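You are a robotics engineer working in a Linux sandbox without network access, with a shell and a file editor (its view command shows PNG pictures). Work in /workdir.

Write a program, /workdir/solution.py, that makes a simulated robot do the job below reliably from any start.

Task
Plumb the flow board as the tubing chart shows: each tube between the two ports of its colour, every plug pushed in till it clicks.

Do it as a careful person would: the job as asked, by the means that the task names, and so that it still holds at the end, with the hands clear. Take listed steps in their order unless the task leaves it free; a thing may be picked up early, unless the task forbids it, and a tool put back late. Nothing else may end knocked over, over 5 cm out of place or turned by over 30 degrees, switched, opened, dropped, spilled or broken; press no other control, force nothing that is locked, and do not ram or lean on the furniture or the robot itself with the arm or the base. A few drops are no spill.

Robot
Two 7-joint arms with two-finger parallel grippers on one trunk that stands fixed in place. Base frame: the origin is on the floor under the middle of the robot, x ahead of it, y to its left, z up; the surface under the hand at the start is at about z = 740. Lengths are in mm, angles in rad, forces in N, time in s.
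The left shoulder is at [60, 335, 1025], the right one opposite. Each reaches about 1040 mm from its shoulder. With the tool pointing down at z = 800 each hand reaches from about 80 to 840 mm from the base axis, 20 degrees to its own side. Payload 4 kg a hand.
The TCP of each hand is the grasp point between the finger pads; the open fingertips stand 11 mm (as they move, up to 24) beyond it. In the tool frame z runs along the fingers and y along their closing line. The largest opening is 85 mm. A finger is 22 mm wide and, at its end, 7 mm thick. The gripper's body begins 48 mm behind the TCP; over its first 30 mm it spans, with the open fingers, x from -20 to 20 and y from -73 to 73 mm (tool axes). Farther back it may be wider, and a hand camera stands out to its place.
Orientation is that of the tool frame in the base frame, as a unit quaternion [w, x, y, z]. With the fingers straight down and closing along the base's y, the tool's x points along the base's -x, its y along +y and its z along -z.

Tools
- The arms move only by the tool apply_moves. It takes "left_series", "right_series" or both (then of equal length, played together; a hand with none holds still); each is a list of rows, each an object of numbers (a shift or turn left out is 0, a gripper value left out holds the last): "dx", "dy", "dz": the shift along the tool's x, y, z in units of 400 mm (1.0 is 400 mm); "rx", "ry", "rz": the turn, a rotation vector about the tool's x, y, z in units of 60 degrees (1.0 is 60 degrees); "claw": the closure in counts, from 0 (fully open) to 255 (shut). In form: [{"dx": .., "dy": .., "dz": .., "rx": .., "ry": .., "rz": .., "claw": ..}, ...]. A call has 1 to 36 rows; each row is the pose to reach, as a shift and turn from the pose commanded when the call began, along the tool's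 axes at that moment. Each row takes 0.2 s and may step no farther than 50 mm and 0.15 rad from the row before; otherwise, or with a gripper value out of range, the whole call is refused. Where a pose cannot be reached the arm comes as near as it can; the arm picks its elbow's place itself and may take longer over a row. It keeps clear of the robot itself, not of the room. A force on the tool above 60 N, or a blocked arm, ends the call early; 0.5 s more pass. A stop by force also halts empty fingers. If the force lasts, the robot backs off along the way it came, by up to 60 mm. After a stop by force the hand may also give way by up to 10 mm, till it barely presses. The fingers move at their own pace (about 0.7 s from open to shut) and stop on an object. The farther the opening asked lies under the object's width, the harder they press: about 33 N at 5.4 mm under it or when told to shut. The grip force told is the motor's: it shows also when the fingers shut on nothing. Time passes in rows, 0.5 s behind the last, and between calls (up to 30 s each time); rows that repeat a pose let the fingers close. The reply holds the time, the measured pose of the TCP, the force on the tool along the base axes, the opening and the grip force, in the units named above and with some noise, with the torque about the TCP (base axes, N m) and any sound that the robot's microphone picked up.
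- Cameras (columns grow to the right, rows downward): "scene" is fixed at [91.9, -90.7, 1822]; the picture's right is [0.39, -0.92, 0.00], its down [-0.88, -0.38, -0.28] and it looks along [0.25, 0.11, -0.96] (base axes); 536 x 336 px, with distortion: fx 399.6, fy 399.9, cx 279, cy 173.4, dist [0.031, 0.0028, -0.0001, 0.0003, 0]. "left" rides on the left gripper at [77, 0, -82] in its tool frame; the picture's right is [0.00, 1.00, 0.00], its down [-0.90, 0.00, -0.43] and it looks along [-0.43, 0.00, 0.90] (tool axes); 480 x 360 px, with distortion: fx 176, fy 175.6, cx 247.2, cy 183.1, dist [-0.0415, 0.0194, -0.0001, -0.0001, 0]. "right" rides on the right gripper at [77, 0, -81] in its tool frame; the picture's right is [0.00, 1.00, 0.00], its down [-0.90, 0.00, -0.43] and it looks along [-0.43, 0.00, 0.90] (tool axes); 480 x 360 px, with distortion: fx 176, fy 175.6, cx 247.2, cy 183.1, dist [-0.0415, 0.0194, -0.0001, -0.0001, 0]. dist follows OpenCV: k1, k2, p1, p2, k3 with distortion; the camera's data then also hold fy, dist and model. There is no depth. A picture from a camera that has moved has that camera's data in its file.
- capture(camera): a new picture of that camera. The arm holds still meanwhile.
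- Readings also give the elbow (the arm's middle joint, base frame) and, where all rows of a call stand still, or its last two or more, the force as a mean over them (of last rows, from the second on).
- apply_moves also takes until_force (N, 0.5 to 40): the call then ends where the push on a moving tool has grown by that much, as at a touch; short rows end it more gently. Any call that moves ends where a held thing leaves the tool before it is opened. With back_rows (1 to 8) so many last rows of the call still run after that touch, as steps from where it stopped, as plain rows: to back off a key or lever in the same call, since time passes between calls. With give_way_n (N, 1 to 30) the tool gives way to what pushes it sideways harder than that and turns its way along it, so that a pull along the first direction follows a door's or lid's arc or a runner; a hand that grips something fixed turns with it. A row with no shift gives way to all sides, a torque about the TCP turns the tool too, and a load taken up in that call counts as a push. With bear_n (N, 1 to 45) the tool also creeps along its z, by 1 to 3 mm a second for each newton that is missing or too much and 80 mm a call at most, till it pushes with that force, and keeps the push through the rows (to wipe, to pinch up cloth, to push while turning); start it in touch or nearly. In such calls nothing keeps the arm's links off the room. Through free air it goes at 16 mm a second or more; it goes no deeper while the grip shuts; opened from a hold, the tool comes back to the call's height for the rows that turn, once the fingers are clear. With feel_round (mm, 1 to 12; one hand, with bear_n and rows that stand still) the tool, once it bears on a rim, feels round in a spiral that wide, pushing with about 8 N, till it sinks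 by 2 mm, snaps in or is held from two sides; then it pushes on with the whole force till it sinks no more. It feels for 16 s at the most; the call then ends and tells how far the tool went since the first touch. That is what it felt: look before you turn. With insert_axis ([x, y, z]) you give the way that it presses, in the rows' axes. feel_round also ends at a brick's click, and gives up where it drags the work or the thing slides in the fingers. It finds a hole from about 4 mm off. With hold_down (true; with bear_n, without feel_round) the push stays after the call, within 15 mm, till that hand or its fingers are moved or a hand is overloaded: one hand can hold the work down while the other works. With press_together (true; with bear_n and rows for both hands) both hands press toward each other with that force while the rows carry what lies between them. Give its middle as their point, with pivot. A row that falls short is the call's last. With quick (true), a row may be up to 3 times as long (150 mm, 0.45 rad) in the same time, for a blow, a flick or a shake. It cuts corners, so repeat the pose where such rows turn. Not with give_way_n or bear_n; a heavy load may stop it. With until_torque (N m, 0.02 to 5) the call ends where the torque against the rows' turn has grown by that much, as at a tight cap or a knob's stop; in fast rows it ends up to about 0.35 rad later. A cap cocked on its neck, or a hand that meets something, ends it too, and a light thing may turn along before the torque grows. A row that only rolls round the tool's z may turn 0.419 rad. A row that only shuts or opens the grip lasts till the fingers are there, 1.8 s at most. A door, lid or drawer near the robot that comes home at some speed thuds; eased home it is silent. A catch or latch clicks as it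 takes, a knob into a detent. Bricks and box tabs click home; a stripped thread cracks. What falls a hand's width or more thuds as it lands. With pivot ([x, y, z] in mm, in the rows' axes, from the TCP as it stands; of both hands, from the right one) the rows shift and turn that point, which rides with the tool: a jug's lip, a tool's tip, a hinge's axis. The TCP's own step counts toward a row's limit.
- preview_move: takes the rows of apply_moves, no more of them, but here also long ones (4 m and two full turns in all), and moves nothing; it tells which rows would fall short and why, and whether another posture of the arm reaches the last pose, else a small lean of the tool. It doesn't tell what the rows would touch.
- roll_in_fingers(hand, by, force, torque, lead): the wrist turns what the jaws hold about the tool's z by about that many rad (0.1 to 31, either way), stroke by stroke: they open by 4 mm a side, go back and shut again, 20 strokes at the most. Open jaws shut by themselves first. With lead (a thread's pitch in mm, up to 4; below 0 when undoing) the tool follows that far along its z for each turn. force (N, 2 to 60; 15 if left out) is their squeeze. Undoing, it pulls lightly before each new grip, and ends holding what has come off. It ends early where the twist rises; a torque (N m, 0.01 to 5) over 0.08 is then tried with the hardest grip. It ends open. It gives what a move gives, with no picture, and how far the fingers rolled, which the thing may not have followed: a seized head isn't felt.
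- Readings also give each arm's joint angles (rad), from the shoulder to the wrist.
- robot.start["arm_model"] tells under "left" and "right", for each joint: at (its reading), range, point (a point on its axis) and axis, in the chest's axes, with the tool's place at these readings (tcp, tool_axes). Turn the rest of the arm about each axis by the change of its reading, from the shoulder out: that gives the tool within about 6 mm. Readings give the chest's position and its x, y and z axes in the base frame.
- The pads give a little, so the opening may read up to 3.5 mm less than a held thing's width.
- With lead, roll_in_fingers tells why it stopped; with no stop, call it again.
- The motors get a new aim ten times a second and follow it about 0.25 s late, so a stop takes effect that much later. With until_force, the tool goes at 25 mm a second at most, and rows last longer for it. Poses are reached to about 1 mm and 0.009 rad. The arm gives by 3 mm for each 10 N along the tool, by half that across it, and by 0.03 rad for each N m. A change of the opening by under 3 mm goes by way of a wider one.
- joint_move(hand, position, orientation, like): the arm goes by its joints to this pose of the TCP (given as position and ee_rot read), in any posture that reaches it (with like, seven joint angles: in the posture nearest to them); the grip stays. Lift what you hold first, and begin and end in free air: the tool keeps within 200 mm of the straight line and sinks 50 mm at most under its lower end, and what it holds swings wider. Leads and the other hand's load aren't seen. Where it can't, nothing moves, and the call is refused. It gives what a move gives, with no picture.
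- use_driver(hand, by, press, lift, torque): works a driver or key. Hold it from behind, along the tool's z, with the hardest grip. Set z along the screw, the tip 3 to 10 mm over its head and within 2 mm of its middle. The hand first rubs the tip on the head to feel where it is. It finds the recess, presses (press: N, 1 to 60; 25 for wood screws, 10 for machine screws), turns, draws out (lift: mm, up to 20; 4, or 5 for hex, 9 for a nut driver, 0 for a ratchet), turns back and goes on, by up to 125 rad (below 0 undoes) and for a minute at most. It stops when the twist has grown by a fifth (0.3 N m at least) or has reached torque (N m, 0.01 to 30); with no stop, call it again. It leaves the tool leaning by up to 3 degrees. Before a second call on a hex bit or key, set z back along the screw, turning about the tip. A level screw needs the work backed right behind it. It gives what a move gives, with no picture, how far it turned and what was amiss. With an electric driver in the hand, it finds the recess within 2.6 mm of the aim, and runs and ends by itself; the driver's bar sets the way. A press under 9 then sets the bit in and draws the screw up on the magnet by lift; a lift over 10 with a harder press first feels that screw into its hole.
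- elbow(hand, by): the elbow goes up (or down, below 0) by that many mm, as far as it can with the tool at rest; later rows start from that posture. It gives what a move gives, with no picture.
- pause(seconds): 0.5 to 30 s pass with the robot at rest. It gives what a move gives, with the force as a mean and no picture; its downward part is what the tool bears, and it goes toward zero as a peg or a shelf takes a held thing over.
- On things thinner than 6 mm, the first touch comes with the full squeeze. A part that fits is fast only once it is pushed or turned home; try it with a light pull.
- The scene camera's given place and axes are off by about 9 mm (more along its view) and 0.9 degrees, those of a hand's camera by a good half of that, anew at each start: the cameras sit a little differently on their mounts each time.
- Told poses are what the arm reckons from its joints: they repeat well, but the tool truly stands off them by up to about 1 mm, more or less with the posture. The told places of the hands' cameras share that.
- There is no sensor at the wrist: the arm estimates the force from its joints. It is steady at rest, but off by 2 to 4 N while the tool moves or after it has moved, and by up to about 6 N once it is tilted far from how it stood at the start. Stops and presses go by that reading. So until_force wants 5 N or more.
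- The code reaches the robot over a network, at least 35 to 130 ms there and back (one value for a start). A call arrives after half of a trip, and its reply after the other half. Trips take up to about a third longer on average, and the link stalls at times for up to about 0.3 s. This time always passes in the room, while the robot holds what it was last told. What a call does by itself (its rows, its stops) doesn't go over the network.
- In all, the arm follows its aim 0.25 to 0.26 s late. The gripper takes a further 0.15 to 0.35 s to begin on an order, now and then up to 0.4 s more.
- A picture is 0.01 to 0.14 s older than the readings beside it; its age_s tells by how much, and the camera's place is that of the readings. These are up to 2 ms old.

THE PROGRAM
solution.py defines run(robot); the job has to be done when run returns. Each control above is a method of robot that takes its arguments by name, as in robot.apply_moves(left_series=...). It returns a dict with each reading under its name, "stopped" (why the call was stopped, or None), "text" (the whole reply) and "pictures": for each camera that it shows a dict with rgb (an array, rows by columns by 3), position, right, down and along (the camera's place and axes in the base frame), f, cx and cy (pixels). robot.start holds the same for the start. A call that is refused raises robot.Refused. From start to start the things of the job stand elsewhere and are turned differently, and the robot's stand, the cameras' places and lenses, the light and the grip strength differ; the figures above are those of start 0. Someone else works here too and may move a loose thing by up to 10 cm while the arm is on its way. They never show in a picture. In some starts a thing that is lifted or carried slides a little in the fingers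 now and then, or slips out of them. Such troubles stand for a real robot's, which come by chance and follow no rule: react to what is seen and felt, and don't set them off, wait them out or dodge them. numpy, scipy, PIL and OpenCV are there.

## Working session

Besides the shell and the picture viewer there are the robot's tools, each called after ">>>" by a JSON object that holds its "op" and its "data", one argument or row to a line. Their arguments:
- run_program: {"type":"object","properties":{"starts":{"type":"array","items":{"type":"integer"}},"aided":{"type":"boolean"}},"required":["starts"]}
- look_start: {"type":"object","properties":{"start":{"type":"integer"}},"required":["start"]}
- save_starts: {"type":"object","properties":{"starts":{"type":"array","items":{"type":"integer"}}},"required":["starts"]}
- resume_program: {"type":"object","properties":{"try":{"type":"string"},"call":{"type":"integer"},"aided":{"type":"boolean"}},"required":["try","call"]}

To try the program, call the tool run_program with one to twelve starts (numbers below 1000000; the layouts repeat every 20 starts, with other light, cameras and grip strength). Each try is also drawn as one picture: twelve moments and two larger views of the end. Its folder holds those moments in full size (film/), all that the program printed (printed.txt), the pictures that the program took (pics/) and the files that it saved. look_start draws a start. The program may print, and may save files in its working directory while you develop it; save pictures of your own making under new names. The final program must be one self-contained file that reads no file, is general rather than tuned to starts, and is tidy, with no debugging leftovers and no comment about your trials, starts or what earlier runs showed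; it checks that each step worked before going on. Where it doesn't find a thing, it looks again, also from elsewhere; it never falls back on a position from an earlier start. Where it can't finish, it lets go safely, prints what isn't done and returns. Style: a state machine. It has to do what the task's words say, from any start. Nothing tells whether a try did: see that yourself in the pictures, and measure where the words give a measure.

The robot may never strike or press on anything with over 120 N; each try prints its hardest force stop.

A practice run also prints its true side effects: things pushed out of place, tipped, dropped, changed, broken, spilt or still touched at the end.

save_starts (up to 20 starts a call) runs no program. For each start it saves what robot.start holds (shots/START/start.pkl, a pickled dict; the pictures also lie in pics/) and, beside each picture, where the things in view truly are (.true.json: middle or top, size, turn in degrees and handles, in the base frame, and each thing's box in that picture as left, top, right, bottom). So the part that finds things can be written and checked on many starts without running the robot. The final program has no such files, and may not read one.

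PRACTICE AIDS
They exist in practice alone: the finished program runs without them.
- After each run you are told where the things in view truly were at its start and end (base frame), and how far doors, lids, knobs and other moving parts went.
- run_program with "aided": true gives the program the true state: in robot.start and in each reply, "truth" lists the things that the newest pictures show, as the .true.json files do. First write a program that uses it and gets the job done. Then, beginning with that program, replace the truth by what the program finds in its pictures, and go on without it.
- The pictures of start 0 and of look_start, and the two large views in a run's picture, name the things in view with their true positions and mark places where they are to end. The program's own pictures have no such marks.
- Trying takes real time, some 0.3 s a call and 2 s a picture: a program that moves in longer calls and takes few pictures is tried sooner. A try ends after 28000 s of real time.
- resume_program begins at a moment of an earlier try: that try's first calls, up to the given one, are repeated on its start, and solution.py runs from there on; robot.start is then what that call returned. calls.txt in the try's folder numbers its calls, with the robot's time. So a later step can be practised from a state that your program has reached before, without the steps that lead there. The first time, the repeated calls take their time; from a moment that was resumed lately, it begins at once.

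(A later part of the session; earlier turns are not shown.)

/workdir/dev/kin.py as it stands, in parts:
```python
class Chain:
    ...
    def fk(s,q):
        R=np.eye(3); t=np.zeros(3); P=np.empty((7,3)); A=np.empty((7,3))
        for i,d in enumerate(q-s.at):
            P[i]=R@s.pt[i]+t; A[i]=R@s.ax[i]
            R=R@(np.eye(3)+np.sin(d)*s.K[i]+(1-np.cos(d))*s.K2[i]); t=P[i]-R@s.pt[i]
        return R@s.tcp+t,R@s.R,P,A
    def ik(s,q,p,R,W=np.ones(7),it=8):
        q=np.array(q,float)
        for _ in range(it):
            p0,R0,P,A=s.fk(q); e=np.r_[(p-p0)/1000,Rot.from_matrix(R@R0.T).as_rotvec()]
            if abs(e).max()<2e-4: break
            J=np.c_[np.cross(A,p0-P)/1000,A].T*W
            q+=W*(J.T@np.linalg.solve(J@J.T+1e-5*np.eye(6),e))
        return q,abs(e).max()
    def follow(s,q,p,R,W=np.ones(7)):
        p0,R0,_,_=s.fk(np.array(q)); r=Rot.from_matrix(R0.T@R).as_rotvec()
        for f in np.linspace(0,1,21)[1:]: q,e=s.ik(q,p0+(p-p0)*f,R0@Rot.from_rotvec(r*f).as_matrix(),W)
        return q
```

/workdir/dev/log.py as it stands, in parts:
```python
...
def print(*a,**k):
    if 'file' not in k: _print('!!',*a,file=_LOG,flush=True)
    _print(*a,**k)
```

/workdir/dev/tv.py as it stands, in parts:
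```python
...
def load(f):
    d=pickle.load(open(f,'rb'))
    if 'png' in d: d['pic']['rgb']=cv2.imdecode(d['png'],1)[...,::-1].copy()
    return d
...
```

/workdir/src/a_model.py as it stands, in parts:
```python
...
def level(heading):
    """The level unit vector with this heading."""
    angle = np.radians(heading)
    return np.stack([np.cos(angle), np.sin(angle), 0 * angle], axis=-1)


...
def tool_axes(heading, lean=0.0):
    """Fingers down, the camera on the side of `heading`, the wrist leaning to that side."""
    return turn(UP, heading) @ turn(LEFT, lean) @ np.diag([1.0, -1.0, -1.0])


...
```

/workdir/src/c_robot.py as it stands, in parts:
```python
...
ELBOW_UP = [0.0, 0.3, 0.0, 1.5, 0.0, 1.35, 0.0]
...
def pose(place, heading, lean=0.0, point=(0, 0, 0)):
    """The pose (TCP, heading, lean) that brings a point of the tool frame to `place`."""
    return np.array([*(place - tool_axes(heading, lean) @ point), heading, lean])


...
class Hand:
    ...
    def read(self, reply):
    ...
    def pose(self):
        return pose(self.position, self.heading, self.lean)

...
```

>>> {"op": "resume_program", "data": {
  "try": "runs/017_start0",
  "call": 32,
  "aided": true
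}}

```text
start 0: the program ran to its end; ended at 101 s after 19 calls; force stops 0; side effects: none; picture: runs/018_start0/film.png
truly, at the start (base frame, mm): red tube middle [447.0, -254.0, 743.0]; red tube plug middle [359.0, -200.0, 747.0], turned 69.0 degrees; red tube plug middle [364.0, -244.0, 747.0], turned 137.0 degrees; yellow tube middle [515.0, -214.0, 743.0]; yellow tube plug middle [484.0, -60.0, 747.0], turned 8.0 degrees; yellow tube plug middle [546.0, -369.0, 747.0], turned -172.0 degrees; blue tube middle [442.0, -314.0, 743.0]; blue tube plug middle [345.0, -321.0, 747.0], turned 111.0 degrees; blue tube plug middle [369.0, -378.0, 747.0], turned 109.0 degrees; green tube middle [369.0, 415.0, 743.0]; green tube plug middle [282.0, 458.0, 747.0], turned 82.0 degrees; green tube plug middle [274.0, 392.0, 747.0], turned 82.0 degrees; black tube middle [392.0, 268.0, 743.0]; black tube plug middle [318.0, 332.0, 747.0], turned 67.0 degrees; black tube plug middle [294.0, 271.0, 747.0], turned 67.0 degrees; flow board middle [330.0, 41.0, 762.0], turned -90.0 degrees
truly, at the end (base frame, mm): red tube middle [447.0, -254.0, 743.0]; red tube plug middle [359.0, -200.0, 747.0], turned 69.0 degrees; red tube plug middle [364.0, -244.0, 747.0], turned 137.0 degrees; yellow tube middle [515.0, -214.0, 743.0]; yellow tube plug middle [484.0, -60.0, 747.0], turned 8.0 degrees; yellow tube plug middle [546.0, -369.0, 747.0], turned -172.0 degrees; blue tube middle [442.0, -314.0, 743.0]; blue tube plug middle [345.0, -321.0, 747.0], turned 111.0 degrees; blue tube plug middle [369.0, -378.0, 747.0], turned 109.0 degrees; green tube middle [369.0, 415.0, 743.0]; green tube plug middle [282.0, 458.0, 747.0], turned 82.0 degrees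; green tube plug middle [274.0, 392.0, 747.0], turned 82.0 degrees; black tube middle [392.0, 268.0, 743.0]; black tube plug middle [318.0, 332.0, 747.0], turned 67.0 degrees; black tube plug middle [294.0, 271.0, 747.0], turned 67.0 degrees; tubing chart middle [682.0, 28.0, 873.0], turned -102.0 degrees
, 'centre': [447.0, -254.0, 743.0], 'corners': [[380.0, -254.0, 747.0], [490.0, -293.0, 742.0], [500.0, -248.0, 742.0], [376.0, -205.0, 747.0]], 'top_z': 747.0}, {'name': 'red tube plug', 'centre': [359.0, -200.0, 747.0], 'size': [14.0, 14.0, 40.0], 'yaw': 69.0, 'tilt': 90, 'foot_top_z': [740.0, 754.0]}, {'name': 'red tube plug', 'centre': [364.0, -244.0, 747.0], 'size': [14.0, 14.0, 40.0], 'yaw': 137.0, 'tilt': 89, 'foot_top_z': [740.0, 754.0]}, {'name': 'yellow tube', 'centre': [515.0, -214.0, 743.0], 'corners': [[487.0, -77.0, 747.0], [543.0, -352.0, 747.0], [543.0, -352.0, 747.0], [487.0, -77.0, 747.0]], 'top_z': 747.0}, {'name': 'yellow tube plug', 'centre': [484.0, -60.0, 747.0], 'size': [14.0, 14.0, 40.0], 'yaw': 8.0, 'tilt': 90, 'foot_top_z': [740.0, 754.0]}, {'name': 'yellow tube plug', 'centre': [546.0, -369.0, 747.0], 'size': [14.0, 14.0, 40.0], 'yaw': -172.0, 'tilt': 90, 'foot_top_z': [740.0, 754.0]}, {'name': 'blue tube', 'centre': [442.0, -314.0, 743.0], 'corners': [[361.0, -314.0, 747.0], [385.0, -370.0, 747.0], [497.0, -317.0, 745.0], [482.0, -274.0, 745.0]], 'top_z': 747.0}, {'name': 'blue tube plug', 'centre': [345.0, -321.0, 747.0], 'size': [14.0, 14.0, 40.0], 'yaw': 111.0, 'tilt': 90, 'foot_top_z': [740.0, 754.0]}, {'name': 'blue tube plug', 'centre': [369.0, -378.0, 747.0], 'size': [14.0, 14.0, 40.0], 'yaw': 109.0, 'tilt': 90, 'foot_top_z': [740.0, 754.0]}, {'name': 'green tube', 'centre': [369.0, 415.0, 743.0], 'corners': [[292.0, 390.0, 747.0], [419.0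, 388.0, 742.0], [424.0, 431.0, 742.0], [299.0, 456.0, 747.0]], 'top_z': 747.0}, {'name': 'green tube plug', 'centre': [282.0, 458.0, 747.0], 'size': [14.0, 14.0, 40.0], 'yaw': 82.0, 'tilt': 90, 'foot_top_z': [740.0, 754.0]}, {'name': 'green tube plug', 'centre': [274.0, 392.0, 747.0], 'size': [14.0, 14.0, 40.0], 'yaw': 82.0, 'tilt': 90, 'foot_top_z': [740.0, 754.0]}, {'name': 'black tube', 'centre': [392.0, 268.0, 743.0], 'corners': [[311.0, 264.0, 747.0], [432.0, 228.0, 742.0], [447.0, 273.0, 742.0], [335.0, 326.0, 747.0]], 'top_z': 747.0}, {'name': 'black tube plug', 'centre': [318.0, 332.0, 747.0], 'size': [14.0, 14.0, 40.0], 'yaw': 67.0, 'tilt': 90, 'foot_top_z': [740.0, 754.0]}, {'name': 'black tube plug', 'centre': [294.0, 271.0, 747.0], 'size': [14.0, 14.0, 40.0], 'yaw': 67.0, 'tilt': 90, 'foot_top_z': [740.0, 754.0]}, {'name': 'tubing chart', 'centre': [682.0, 28.0, 873.0], 'size': [420.0, 193.0, 265.0], 'yaw': -102.0, 'tilt': 0, 'foot_top_z': [740.0, 1005.0]}], 'pictures': {}}
```

```bash
cd /workdir && cut -c1-420 runs/018_start0/printed.txt; grep -E '^[0-9]+ t' runs/018_start0/log.txt | grep until | cut -c1-330
```

```text
40 40.09011258534299 7.080966796929488 [-1.1  0.  -0.4] [0.05, -0.14, 0.06]
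48 47.97219053141644 7.5155663391651615 [-1.8  0.2 -0.8] [0.02, -0.2, 0.07]
56 55.30396641040464 8.723398701660585 [-1.6  0.4 -2.5] [-0.21, -0.13, 0.13]
66 65.58411529962339 32.21846659372591 [-1.6 -0.5 -3.1] [-0.22, -0.23, 0.21]
78 78.02415427563218 64.20595695936993 [-2.2  0.2 -1. ] [0.14, -0.05, 0.25]
{'stopped': None, 'text': 'left hand would fall short: row 1 (row 1: joint 4 at its end (1 is at the shoulder); short by 40.0 mm and 0.262 rad; no clear posture reaches the last pose from here; it does with the tool turned by [-0.192, 0.192, 0.0] rad about the base axes)', 'left hand would fall short': 'row 1 (row 1: joint 4 at its end (1 is at the shoulder); short by 40.0 mm and 0.262 rad; no clear posture reaches t
{'stopped': None, 'text': 'every row is in reach', 'every row is in reach': '', 'truth': [{'name': 'red tube', 'centre': [447.0, -254.0, 743.0], 'corners': [[380.0, -254.0, 747.0], [490.0, -293.0, 742.0], [500.0, -248.0, 742.0], [376.0, -205.0, 747.0]], 'top_z': 747.0}, {'name': 'red tube plug', 'centre': [359.0, -200.0, 747.0], 'size': [14.0, 14.0, 40.0], 'yaw': 69.0, 'tilt': 90, 'foot_top_z': [740.0, 754.0]}, {'nam
4 t73.2 r76 moves | L [527.6, 209.7, 766.0] h105 l40 F[-1, 0, 0] w14.0 g0 q[0.3, 1.0, 0.8, 2.0, -1.6, 1.3, -0.4] {'until_force': 7} ["stopped in row 14 (left hand): the force on the tool changed by as much as was asked; the commanded pose now lies on the row's line, as far along as the tool got"]
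7 t80.4 r84 moves | L [526.2, 211.6, 764.9] h105 l48 F[-2, 0, -1] w14.0 g0 q[0.2, 1.1, 0.7, 2.0, -1.6, 1.4, -0.3] {'until_force': 7} ["stopped in row 14 (left hand): the force on the tool changed by as much as was asked; the commanded pose now lies on the row's line, as far along as the tool got"]
10 t87.6 r90 moves | L [526.4, 213.6, 764.4] h105 l55 F[-2, 0, -2] w14.0 g0 q[0.1, 1.1, 0.6, 1.9, -1.6, 1.5, -0.2] {'until_force': 7} ["stopped in row 14 (left hand): the force on the tool changed by as much as was asked; the commanded pose now lies on the row's line, as far along as the tool got"]
13 t94.0 r95 moves | L [525.7, 216.1, 785.1] h105 l66 F[-2, 0, -3] w14.0 g0 q[0.0, 1.2, 0.6, 1.9, -1.6, 1.7, -0.1] {'until_force': 7} ["stopped in row 12 (left hand): the force on the tool changed by as much as was asked; the commanded pose now lies on the row's line, as far along as the tool got"]
16 t100.0 r101 moves | L [525.4, 218.0, 813.2] h105 l78 F[-2, 0, -1] w14.0 g0 q[-0.2, 1.2, 0.4, 1.9, -1.5, 1.7, -0.1] {'until_force': 7} ["stopped in row 11 (left hand): the force on the tool changed by as much as was asked; the commanded pose now lies on the row's line, as far along as the tool got"]
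```

```bash
cd /workdir && cat > /tmp/a.py <<'E'
exec(open('dev/tv.py').read()); Rot=Rotation
exec(open('dev/kin.py').read()); exec(open('src/c_robot.py').read())
st=pickle.load(open('shots/0/start.pkl','rb')); ch=Chain(st,'left'); print(ch.lim.T)
q0,e=ch.ik(ELBOW_UP,np.array([400,330,1070.]),tool_axes(0),it=40); print(q0,e)
for x in (240,350,480):
  for h in (60,90,120,140,150,160,170,175):
    q=q0
    for hh in np.linspace(0,h-35,4)[1:]: q=ch.follow(q,np.array([max(x,290),335,900.]),tool_axes(hh))
    g=pose(np.array([x,335,747.]),h,-48,(-1.5,0,25)); q=ch.follow(q,g[:3],tool_axes(*g[3:])); print(x,h,q,ch.fk(q)[2][3])
E
python /tmp/a.py; grep -h "joint 7" runs/*/log.txt | head -3 | cut -c1-250
```

```text
[[-3.05 -2.2  -3.05  0.03 -3.05 -2.04 -3.05]
 [ 3.05  2.2   3.05  2.53  3.05  2.04  3.05]]
[-0.01  0.08 -0.01  1.7   0.    1.36  0.  ] 0.00017005710003815012
240 60 [ 1.23  0.99 -0.1   2.59  1.25  0.67 -3.76] [ 182.27   -0.65 1254.42]
240 90 [ 1.01  0.9   0.11  2.33  0.62  0.72 -3.12] [ 240.68   52.61 1284.4 ]
240 120 [ 0.71  0.91  0.15  2.12  0.3   0.91 -2.94] [ 316.04  118.03 1282.67]
240 140 [ 0.51  0.92  0.17  2.02  0.14  1.02 -2.93] [ 356.27  170.92 1277.6 ]
240 150 [ 0.41  0.93  0.17  1.98  0.08  1.06 -2.93] [ 372.17  200.2  1275.18]
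240 160 [ 0.31  0.94  0.18  1.95  0.01  1.09 -2.94] [ 384.83  231.1  1273.19]
240 170 [ 0.21  0.94  0.18  1.93 -0.05  1.12 -2.96] [ 393.94  263.29 1271.83]
240 175 [ 0.16  0.94  0.19  1.93 -0.08  1.12 -2.97] [ 397.12  279.74 1271.42]
350 60 [ 1.45  1.09  0.77  2.46  0.71  0.15 -2.67] [ 110.78  -41.81 1215.17]
350 90 [ 1.03  0.96  0.47  2.1   0.4   0.73 -2.59] [ 244.72   37.21 1263.89]
350 120 [ 0.73  1.    0.41  1.8   0.16  1.08 -2.6 ] [ 328.39   96.71 1249.64]
350 140 [ 0.55  1.04  0.4   1.65  0.02  1.26 -2.66] [ 372.57  144.06 1236.32]
350 150 [ 0.47  1.05  0.39  1.6  -0.04  1.33 -2.71] [ 390.52  170.66 1230.68]
350 160 [ 0.38  1.06  0.39  1.56 -0.11  1.38 -2.76] [ 405.26  198.84 1226.33]
350 170 [ 0.29  1.07  0.39  1.53 -0.17  1.42 -2.81] [ 416.55  228.15 1223.59]
350 175 [ 0.25  1.07  0.39  1.52 -0.21  1.44 -2.84] [ 420.86  243.07 1222.9 ]
480 60 [ 1.24  1.15  0.92  2.16  0.07  0.22 -1.79] [ 192.93  -32.1  1193.03]
480 90 [ 0.97  1.11  0.72  1.73  0.13  0.85 -2.13] [ 281.67   22.22 1206.97]
480 120 [ 0.69  1.19  0.64  1.33 -0.01  1.34 -2.31] [ 367.27   85.5  1176.01]
480 140 [ 0.51  1.26  0.62  1.11 -0.13  1.6  -2.46] [ 413.42  139.19 1150.32]
480 150 [ 0.43  1.29  0.61  1.01 -0.19  1.71 -2.55] [ 431.56  168.91 1139.11]
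480 160 [ 0.34  1.31  0.6   0.94 -0.26  1.79 -2.65] [ 445.87  199.37 1130.24]
480 170 [ 0.26  1.32  0.59  0.89 -0.33  1.85 -2.76] [ 456.23  229.4  1124.6 ]
480 175 [ 0.23  1.33  0.58  0.88 -0.37  1.87 -2.81] [ 459.97  243.93 1123.24]
```

```bash
cd /workdir && grep -hE "12[0-9][0-9]\.[0-9]\] h-?60 l-25" runs/017_start{0,5}/log.txt | grep -oE "[LR] \[[0-9., -]*12[0-9][0-9]\.[0-9]\] h[^|]*" | cut -c1-110; cat > /tmp/a.py <<'E'
exec(open('dev/tv.py').read()); Rot=Rotation
exec(open('dev/kin.py').read()); exec(open('src/c_robot.py').read())
st=pickle.load(open('shots/0/start.pkl','rb')); ch=Chain(st,'left')
q0,e=ch.ik(ELBOW_UP,np.array([400,330,1070.]),tool_axes(0),it=40)
for x in (385,460):
  for z in (925,985):
   for h,l in ((60,-25),(60,-10),(80,-25),(90,-20),(-60,-25),(-60,-5),(-90,-25)):
    g=pose(np.array([x,50,z+278.])-52*level(h+180*(h>0)),h,l,(0,0,22)); q=ch.follow(q0,g[:3],tool_axes(*g[3:])); print(x,z,h,l,q,ch.fk(q)[2][3])
E
python /tmp/a.py
```

```text
R [354.9, -102.7, 1222.7] h60 l-25 F[0, -3, 0] w13.5 g33 q[0.1, -0.1, -0.3, 1.5, -0.3, 1.4, 0.7]  
L [404.6, 84.3, 1219.9] h60 l-25 F[0, 0, -2] w13.5 g33 q[1.5, 0.5, 1.2, 1.0, -0.0, 1.9, -1.4] 
L [405.3, 84.9, 1220.6] h60 l-25 F[0, 0, -1] w13.5 g33 q[1.5, 0.5, 1.2, 1.0, -0.0, 1.9, -1.4]  
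R [356.0, -101.0, 1221.3] h60 l-25 F[2, -2, -1] w14.0 g33 q[-0.0, -0.1, -0.4, 1.5, -0.3, 1.4, 0.7]  
L [405.6, 85.2, 1218.6] h60 l-25 F[2, -1, -1] w14.0 g32 q[1.4, 0.4, 1.0, 1.0, 0.1, 1.9, -1.5] 
L [404.9, 83.9, 1219.8] h60 l-25 F[1, -1, 0] w14.0 g33 q[1.4, 0.4, 1.0, 1.0, 0.1, 1.9, -1.5]  
L [355.7, 101.9, 1223.0] h-60 l-25 F[-1, -1, 0] w13.5 g33 q[0.4, -0.1, -0.0, 1.5, -0.2, 1.4, 0.6]  
R [405.1, -84.9, 1218.6] h-60 l-25 F[1, 0, 0] w14.0 g33 q[0.7, 0.4, -0.4, 0.9, 0.6, 2.0, -1.9]  
R [405.3, -85.0, 1219.0] h-60 l-25 F[2, -2, 0] w14.0 g33 q[0.7, 0.4, -0.4, 0.9, 0.6, 2.0, -1.9]  
R [439.4, -113.9, 1222.9] h60 l-25 F[-1, -1, -1] w13.7 g22 q[-0.1, 0.1, -0.5, 1.3, -0.3, 1.4, 0.7]  
R [430.7, -100.9, 1222.0] h60 l-25 F[-1, -1, -1] w13.7 g23 q[-0.1, 0.1, -0.5, 1.3, -0.2, 1.4, 0.7]  
L [479.0, 84.4, 1220.3] h60 l-25 F[2, 0, 1] w14.1 g23 q[1.0, 0.5, 0.4, 0.7, 0.2, 2.0, -1.5] 
L [479.2, 84.4, 1219.4] h60 l-25 F[2, 0, 2] w14.1 g22 q[1.0, 0.5, 0.4, 0.7, 0.2, 2.0, -1.5]  
R [429.7, -101.9, 1222.8] h60 l-25 F[0, -1, -1] w13.7 g23 q[0.2, 0.0, -0.2, 1.3, -0.3, 1.4, 0.7]  
L [480.4, 84.4, 1219.2] h60 l-25 F[0, -1, 1] w14.1 g23 q[0.9, 0.5, 0.4, 0.7, 0.3, 2.0, -1.5] 
L [479.3, 84.4, 1219.9] h60 l-25 F[1, -1, 0] w14.1 g23 q[1.0, 0.5, 0.4, 0.7, 0.3, 2.0, -1.5]  
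385 925 60 -25 [ 0.75  0.38 -0.29  0.92  0.54  2.02 -1.87] [ 178.57  228.02 1415.28]
385 925 60 -10 [ 0.61  0.33 -0.2   0.9   0.25  1.95 -1.75] [ 175.22  256.22 1422.56]
385 925 80 -25 [ 0.77  0.46 -0.21  0.8   0.48  2.17 -2.15] [ 196.61  205.55 1402.67]
385 925 90 -20 [ 0.73  0.44 -0.17  0.78  0.35  2.17 -2.3 ] [ 196.73  215.71 1405.82]
385 925 -60 -25 [ 0.23 -0.12 -0.18  1.49 -0.28  1.41  0.62] [   9.85  347.45 1442.05]
385 925 -60 -5 [ 0.36  0.14 -0.34  1.14  0.02  1.78  0.35] [ 115.83  315.26 1441.44]
385 925 -90 -25 [ 0.12  0.07 -0.15  1.31 -0.41  1.63  1.24] [  89.51  331.86 1444.38]
385 985 60 -25 [ 0.81  0.46 -0.25  0.58  0.64  2.24 -1.72] [ 193.11  199.19 1401.77]
385 985 60 -10 [ 0.66  0.43 -0.16  0.53  0.3   2.22 -1.68] [ 201.55  226.78 1407.22]
385 985 80 -25 [ 0.83  0.57 -0.17  0.38  0.61  2.43 -1.95] [ 216.82  167.63 1379.75]
385 985 90 -20 [ 0.78  0.56 -0.13  0.35  0.46  2.46 -2.14] [ 223.43  176.25 1380.6 ]
385 985 -60 -25 [ 0.23 -0.08 -0.19  1.26 -0.26  1.6   0.57] [  27.31  343.29 1443.93]
385 985 -60 -5 [ 0.4   0.21 -0.35  0.85  0.05  2.01  0.33] [ 141.26  301.6  1436.53]
385 985 -90 -25 [ 0.13  0.12 -0.16  1.06 -0.41  1.81  1.15] [ 108.11  329.31 1442.66]
460 925 60 -25 [ 0.74  0.53 -0.12  0.67  0.53  2.03 -1.67] [ 220.72  191.36 1387.97]
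460 925 60 -10 [ 0.6   0.51 -0.06  0.6   0.23  2.04 -1.59] [ 233.94  217.8  1390.99]
460 925 80 -25 [ 0.75  0.64 -0.05  0.47  0.49  2.24 -1.92] [ 247.66  163.68 1362.55]
460 925 90 -20 [ 0.7   0.64 -0.01  0.43  0.36  2.28 -2.08] [ 255.06  172.37 1362.52]
460 925 -60 -25 [ 0.17  0.04 -0.19  1.34 -0.26  1.42  0.68] [  77.68  332.51 1445.04]
460 925 -60 -5 [ 0.34  0.31 -0.31  0.93  0.06  1.84  0.43] [ 179.89  293.19 1426.3 ]
460 925 -90 -25 [ 0.06  0.26 -0.22  1.09 -0.36  1.67  1.24] [ 166.42  328.89 1431.74]
460 985 60 -25 [ 0.79  0.78 -0.03 -0.06  0.71  2.43 -1.32] [ 272.12  124.12 1324.11]
460 985 60 -10 [ 0.51  0.44 -0.19  0.63  0.29  2.11 -1.62] [ 216.76  249.09 1406.66]
460 985 80 -25 [ 0.71  0.62 -0.62  0.4   0.96  2.39 -2.  ] [ 246.16  177.7  1369.94]
460 985 90 -20 [ 0.71  0.7   1.84 -0.09  1.78  3.63  1.22] [ 277.42  161.06 1343.14]
460 985 -60 -25 [ 0.18  0.09 -0.2   1.1  -0.25  1.61  0.61] [  95.87  329.02 1443.88]
460 985 -60 -5 [ 0.41  0.4  -0.3   0.57  0.1   2.1   0.42] [ 210.91  271.18 1413.  ]
460 985 -90 -25 [ 0.09  0.32 -0.23  0.81 -0.36  1.87  1.13] [ 189.96  324.08 1424.81]
```

```bash
cd /workdir && cat > /tmp/a.py <<'E'
exec(open('dev/tv.py').read()); Rot=Rotation
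exec(open('dev/kin.py').read()); exec(open('src/c_robot.py').read())
st=pickle.load(open('shots/0/start.pkl','rb')); ch=Chain(st,'left')
q0,e=ch.ik(ELBOW_UP,np.array([400,330,1070.]),tool_axes(0),it=40)
for x in (385,460):
   for h,l,d in ((80,0,258),(100,0,258),(80,15,242),(100,15,242),(100,25,230)):
    g=pose(np.array([x,50,985.+d])-60*level(h+180*(h>0)),h,l,(0,0,22)); q=ch.follow(q0,g[:3],tool_axes(*g[3:])); print(x,h,l,q,ch.fk(q)[2][3])
   for h,l in ((45,40),(45,60),(75,40),(75,65),(105,40),(105,65)):
    g=pose(np.array([x,-50,985.]),h,l,(4,0,20)); q=ch.follow(q0,g[:3],tool_axes(*g[3:])); print('  catch',x,h,l,q,ch.fk(q)[2][3])
E
python /tmp/a.py
```

```text
385 80 0 [ 0.52  0.3  -0.11  0.78  0.04  2.06 -2.  ] [ 171.7   272.79 1426.27]
385 100 0 [ 0.53  0.26 -0.14  0.85  0.04  2.04 -2.39] [ 153.87  281.69 1431.96]
385 80 15 [ 0.34  0.2  -0.05  1.02 -0.26  1.86 -1.86] [ 138.99  308.16 1437.36]
385 100 15 [ 0.33  0.08 -0.11  1.16 -0.21  1.75 -2.23] [  93.11  324.43 1444.07]
385 100 25 [ 0.2  -0.01 -0.07  1.35 -0.39  1.59 -2.07] [  57.04  336.09 1445.36]
  catch 385 45 40 [ 0.38  0.62 -0.13  1.39 -0.6   1.41 -1.1 ] [ 287.07  245.76 1368.74]
  catch 385 45 60 [ 0.25  0.78 -0.14  1.38 -0.82  1.56 -0.89] [ 347.12  262.68 1324.8 ]
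  catch 385 75 40 [ 0.35  0.39 -0.11  1.77 -0.79  0.99 -1.31] [ 210.98  279.95 1414.2 ]
  catch 385 75 65 [ 0.12  0.57 -0.14  1.94 -1.23  1.18 -0.7 ] [ 286.11  307.37 1378.79]
  catch 385 105 40 [ 0.44  0.2  -0.17  2.06 -0.92  0.52 -1.69] [ 136.61  300.35 1437.32]
  catch 385 105 65 [ 0.2   0.37 -0.19  2.39 -2.01  0.87 -0.35] [ 207.76  305.29 1417.85]
460 80 0 [ 0.5   0.53  0.02  0.4  -0.01  2.21 -1.88] [ 250.53  233.07 1387.07]
460 100 0 [ 0.52  0.45  0.02  0.54 -0.01  2.15 -2.25] [ 222.68  242.7  1402.75]
460 80 15 [ 0.33  0.4   0.05  0.73 -0.3   1.97 -1.81] [ 215.32  282.16 1412.76]
460 100 15 [ 0.37  0.25  0.03  0.94 -0.24  1.81 -2.15] [ 161.13  296.81 1431.73]
460 100 25 [ 0.26  0.16  0.05  1.16 -0.41  1.64 -2.02] [ 128.41  317.43 1439.63]
  catch 460 45 40 [ 0.35  0.77 -0.1   1.08 -0.58  1.57 -1.13] [ 337.41  233.34 1325.92]
  catch 460 45 60 [ 0.23  0.94 -0.13  1.04 -0.81  1.71 -1.01] [ 390.61  256.85 1274.48]
  catch 460 75 40 [ 0.33  0.53 -0.06  1.54 -0.75  1.11 -1.33] [ 261.59  265.94 1388.39]
  catch 460 75 65 [ 0.11  0.69 -0.12  1.68 -1.16  1.25 -0.84] [ 325.49  305.55 1350.19]
  catch 460 105 40 [ 0.42  0.33 -0.07  1.87 -0.88  0.63 -1.66] [ 185.17  280.04 1423.25]
  catch 460 105 65 [ 0.14  0.46 -0.18  2.18 -1.83  0.85 -0.52] [ 246.13  309.16 1401.44]
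```

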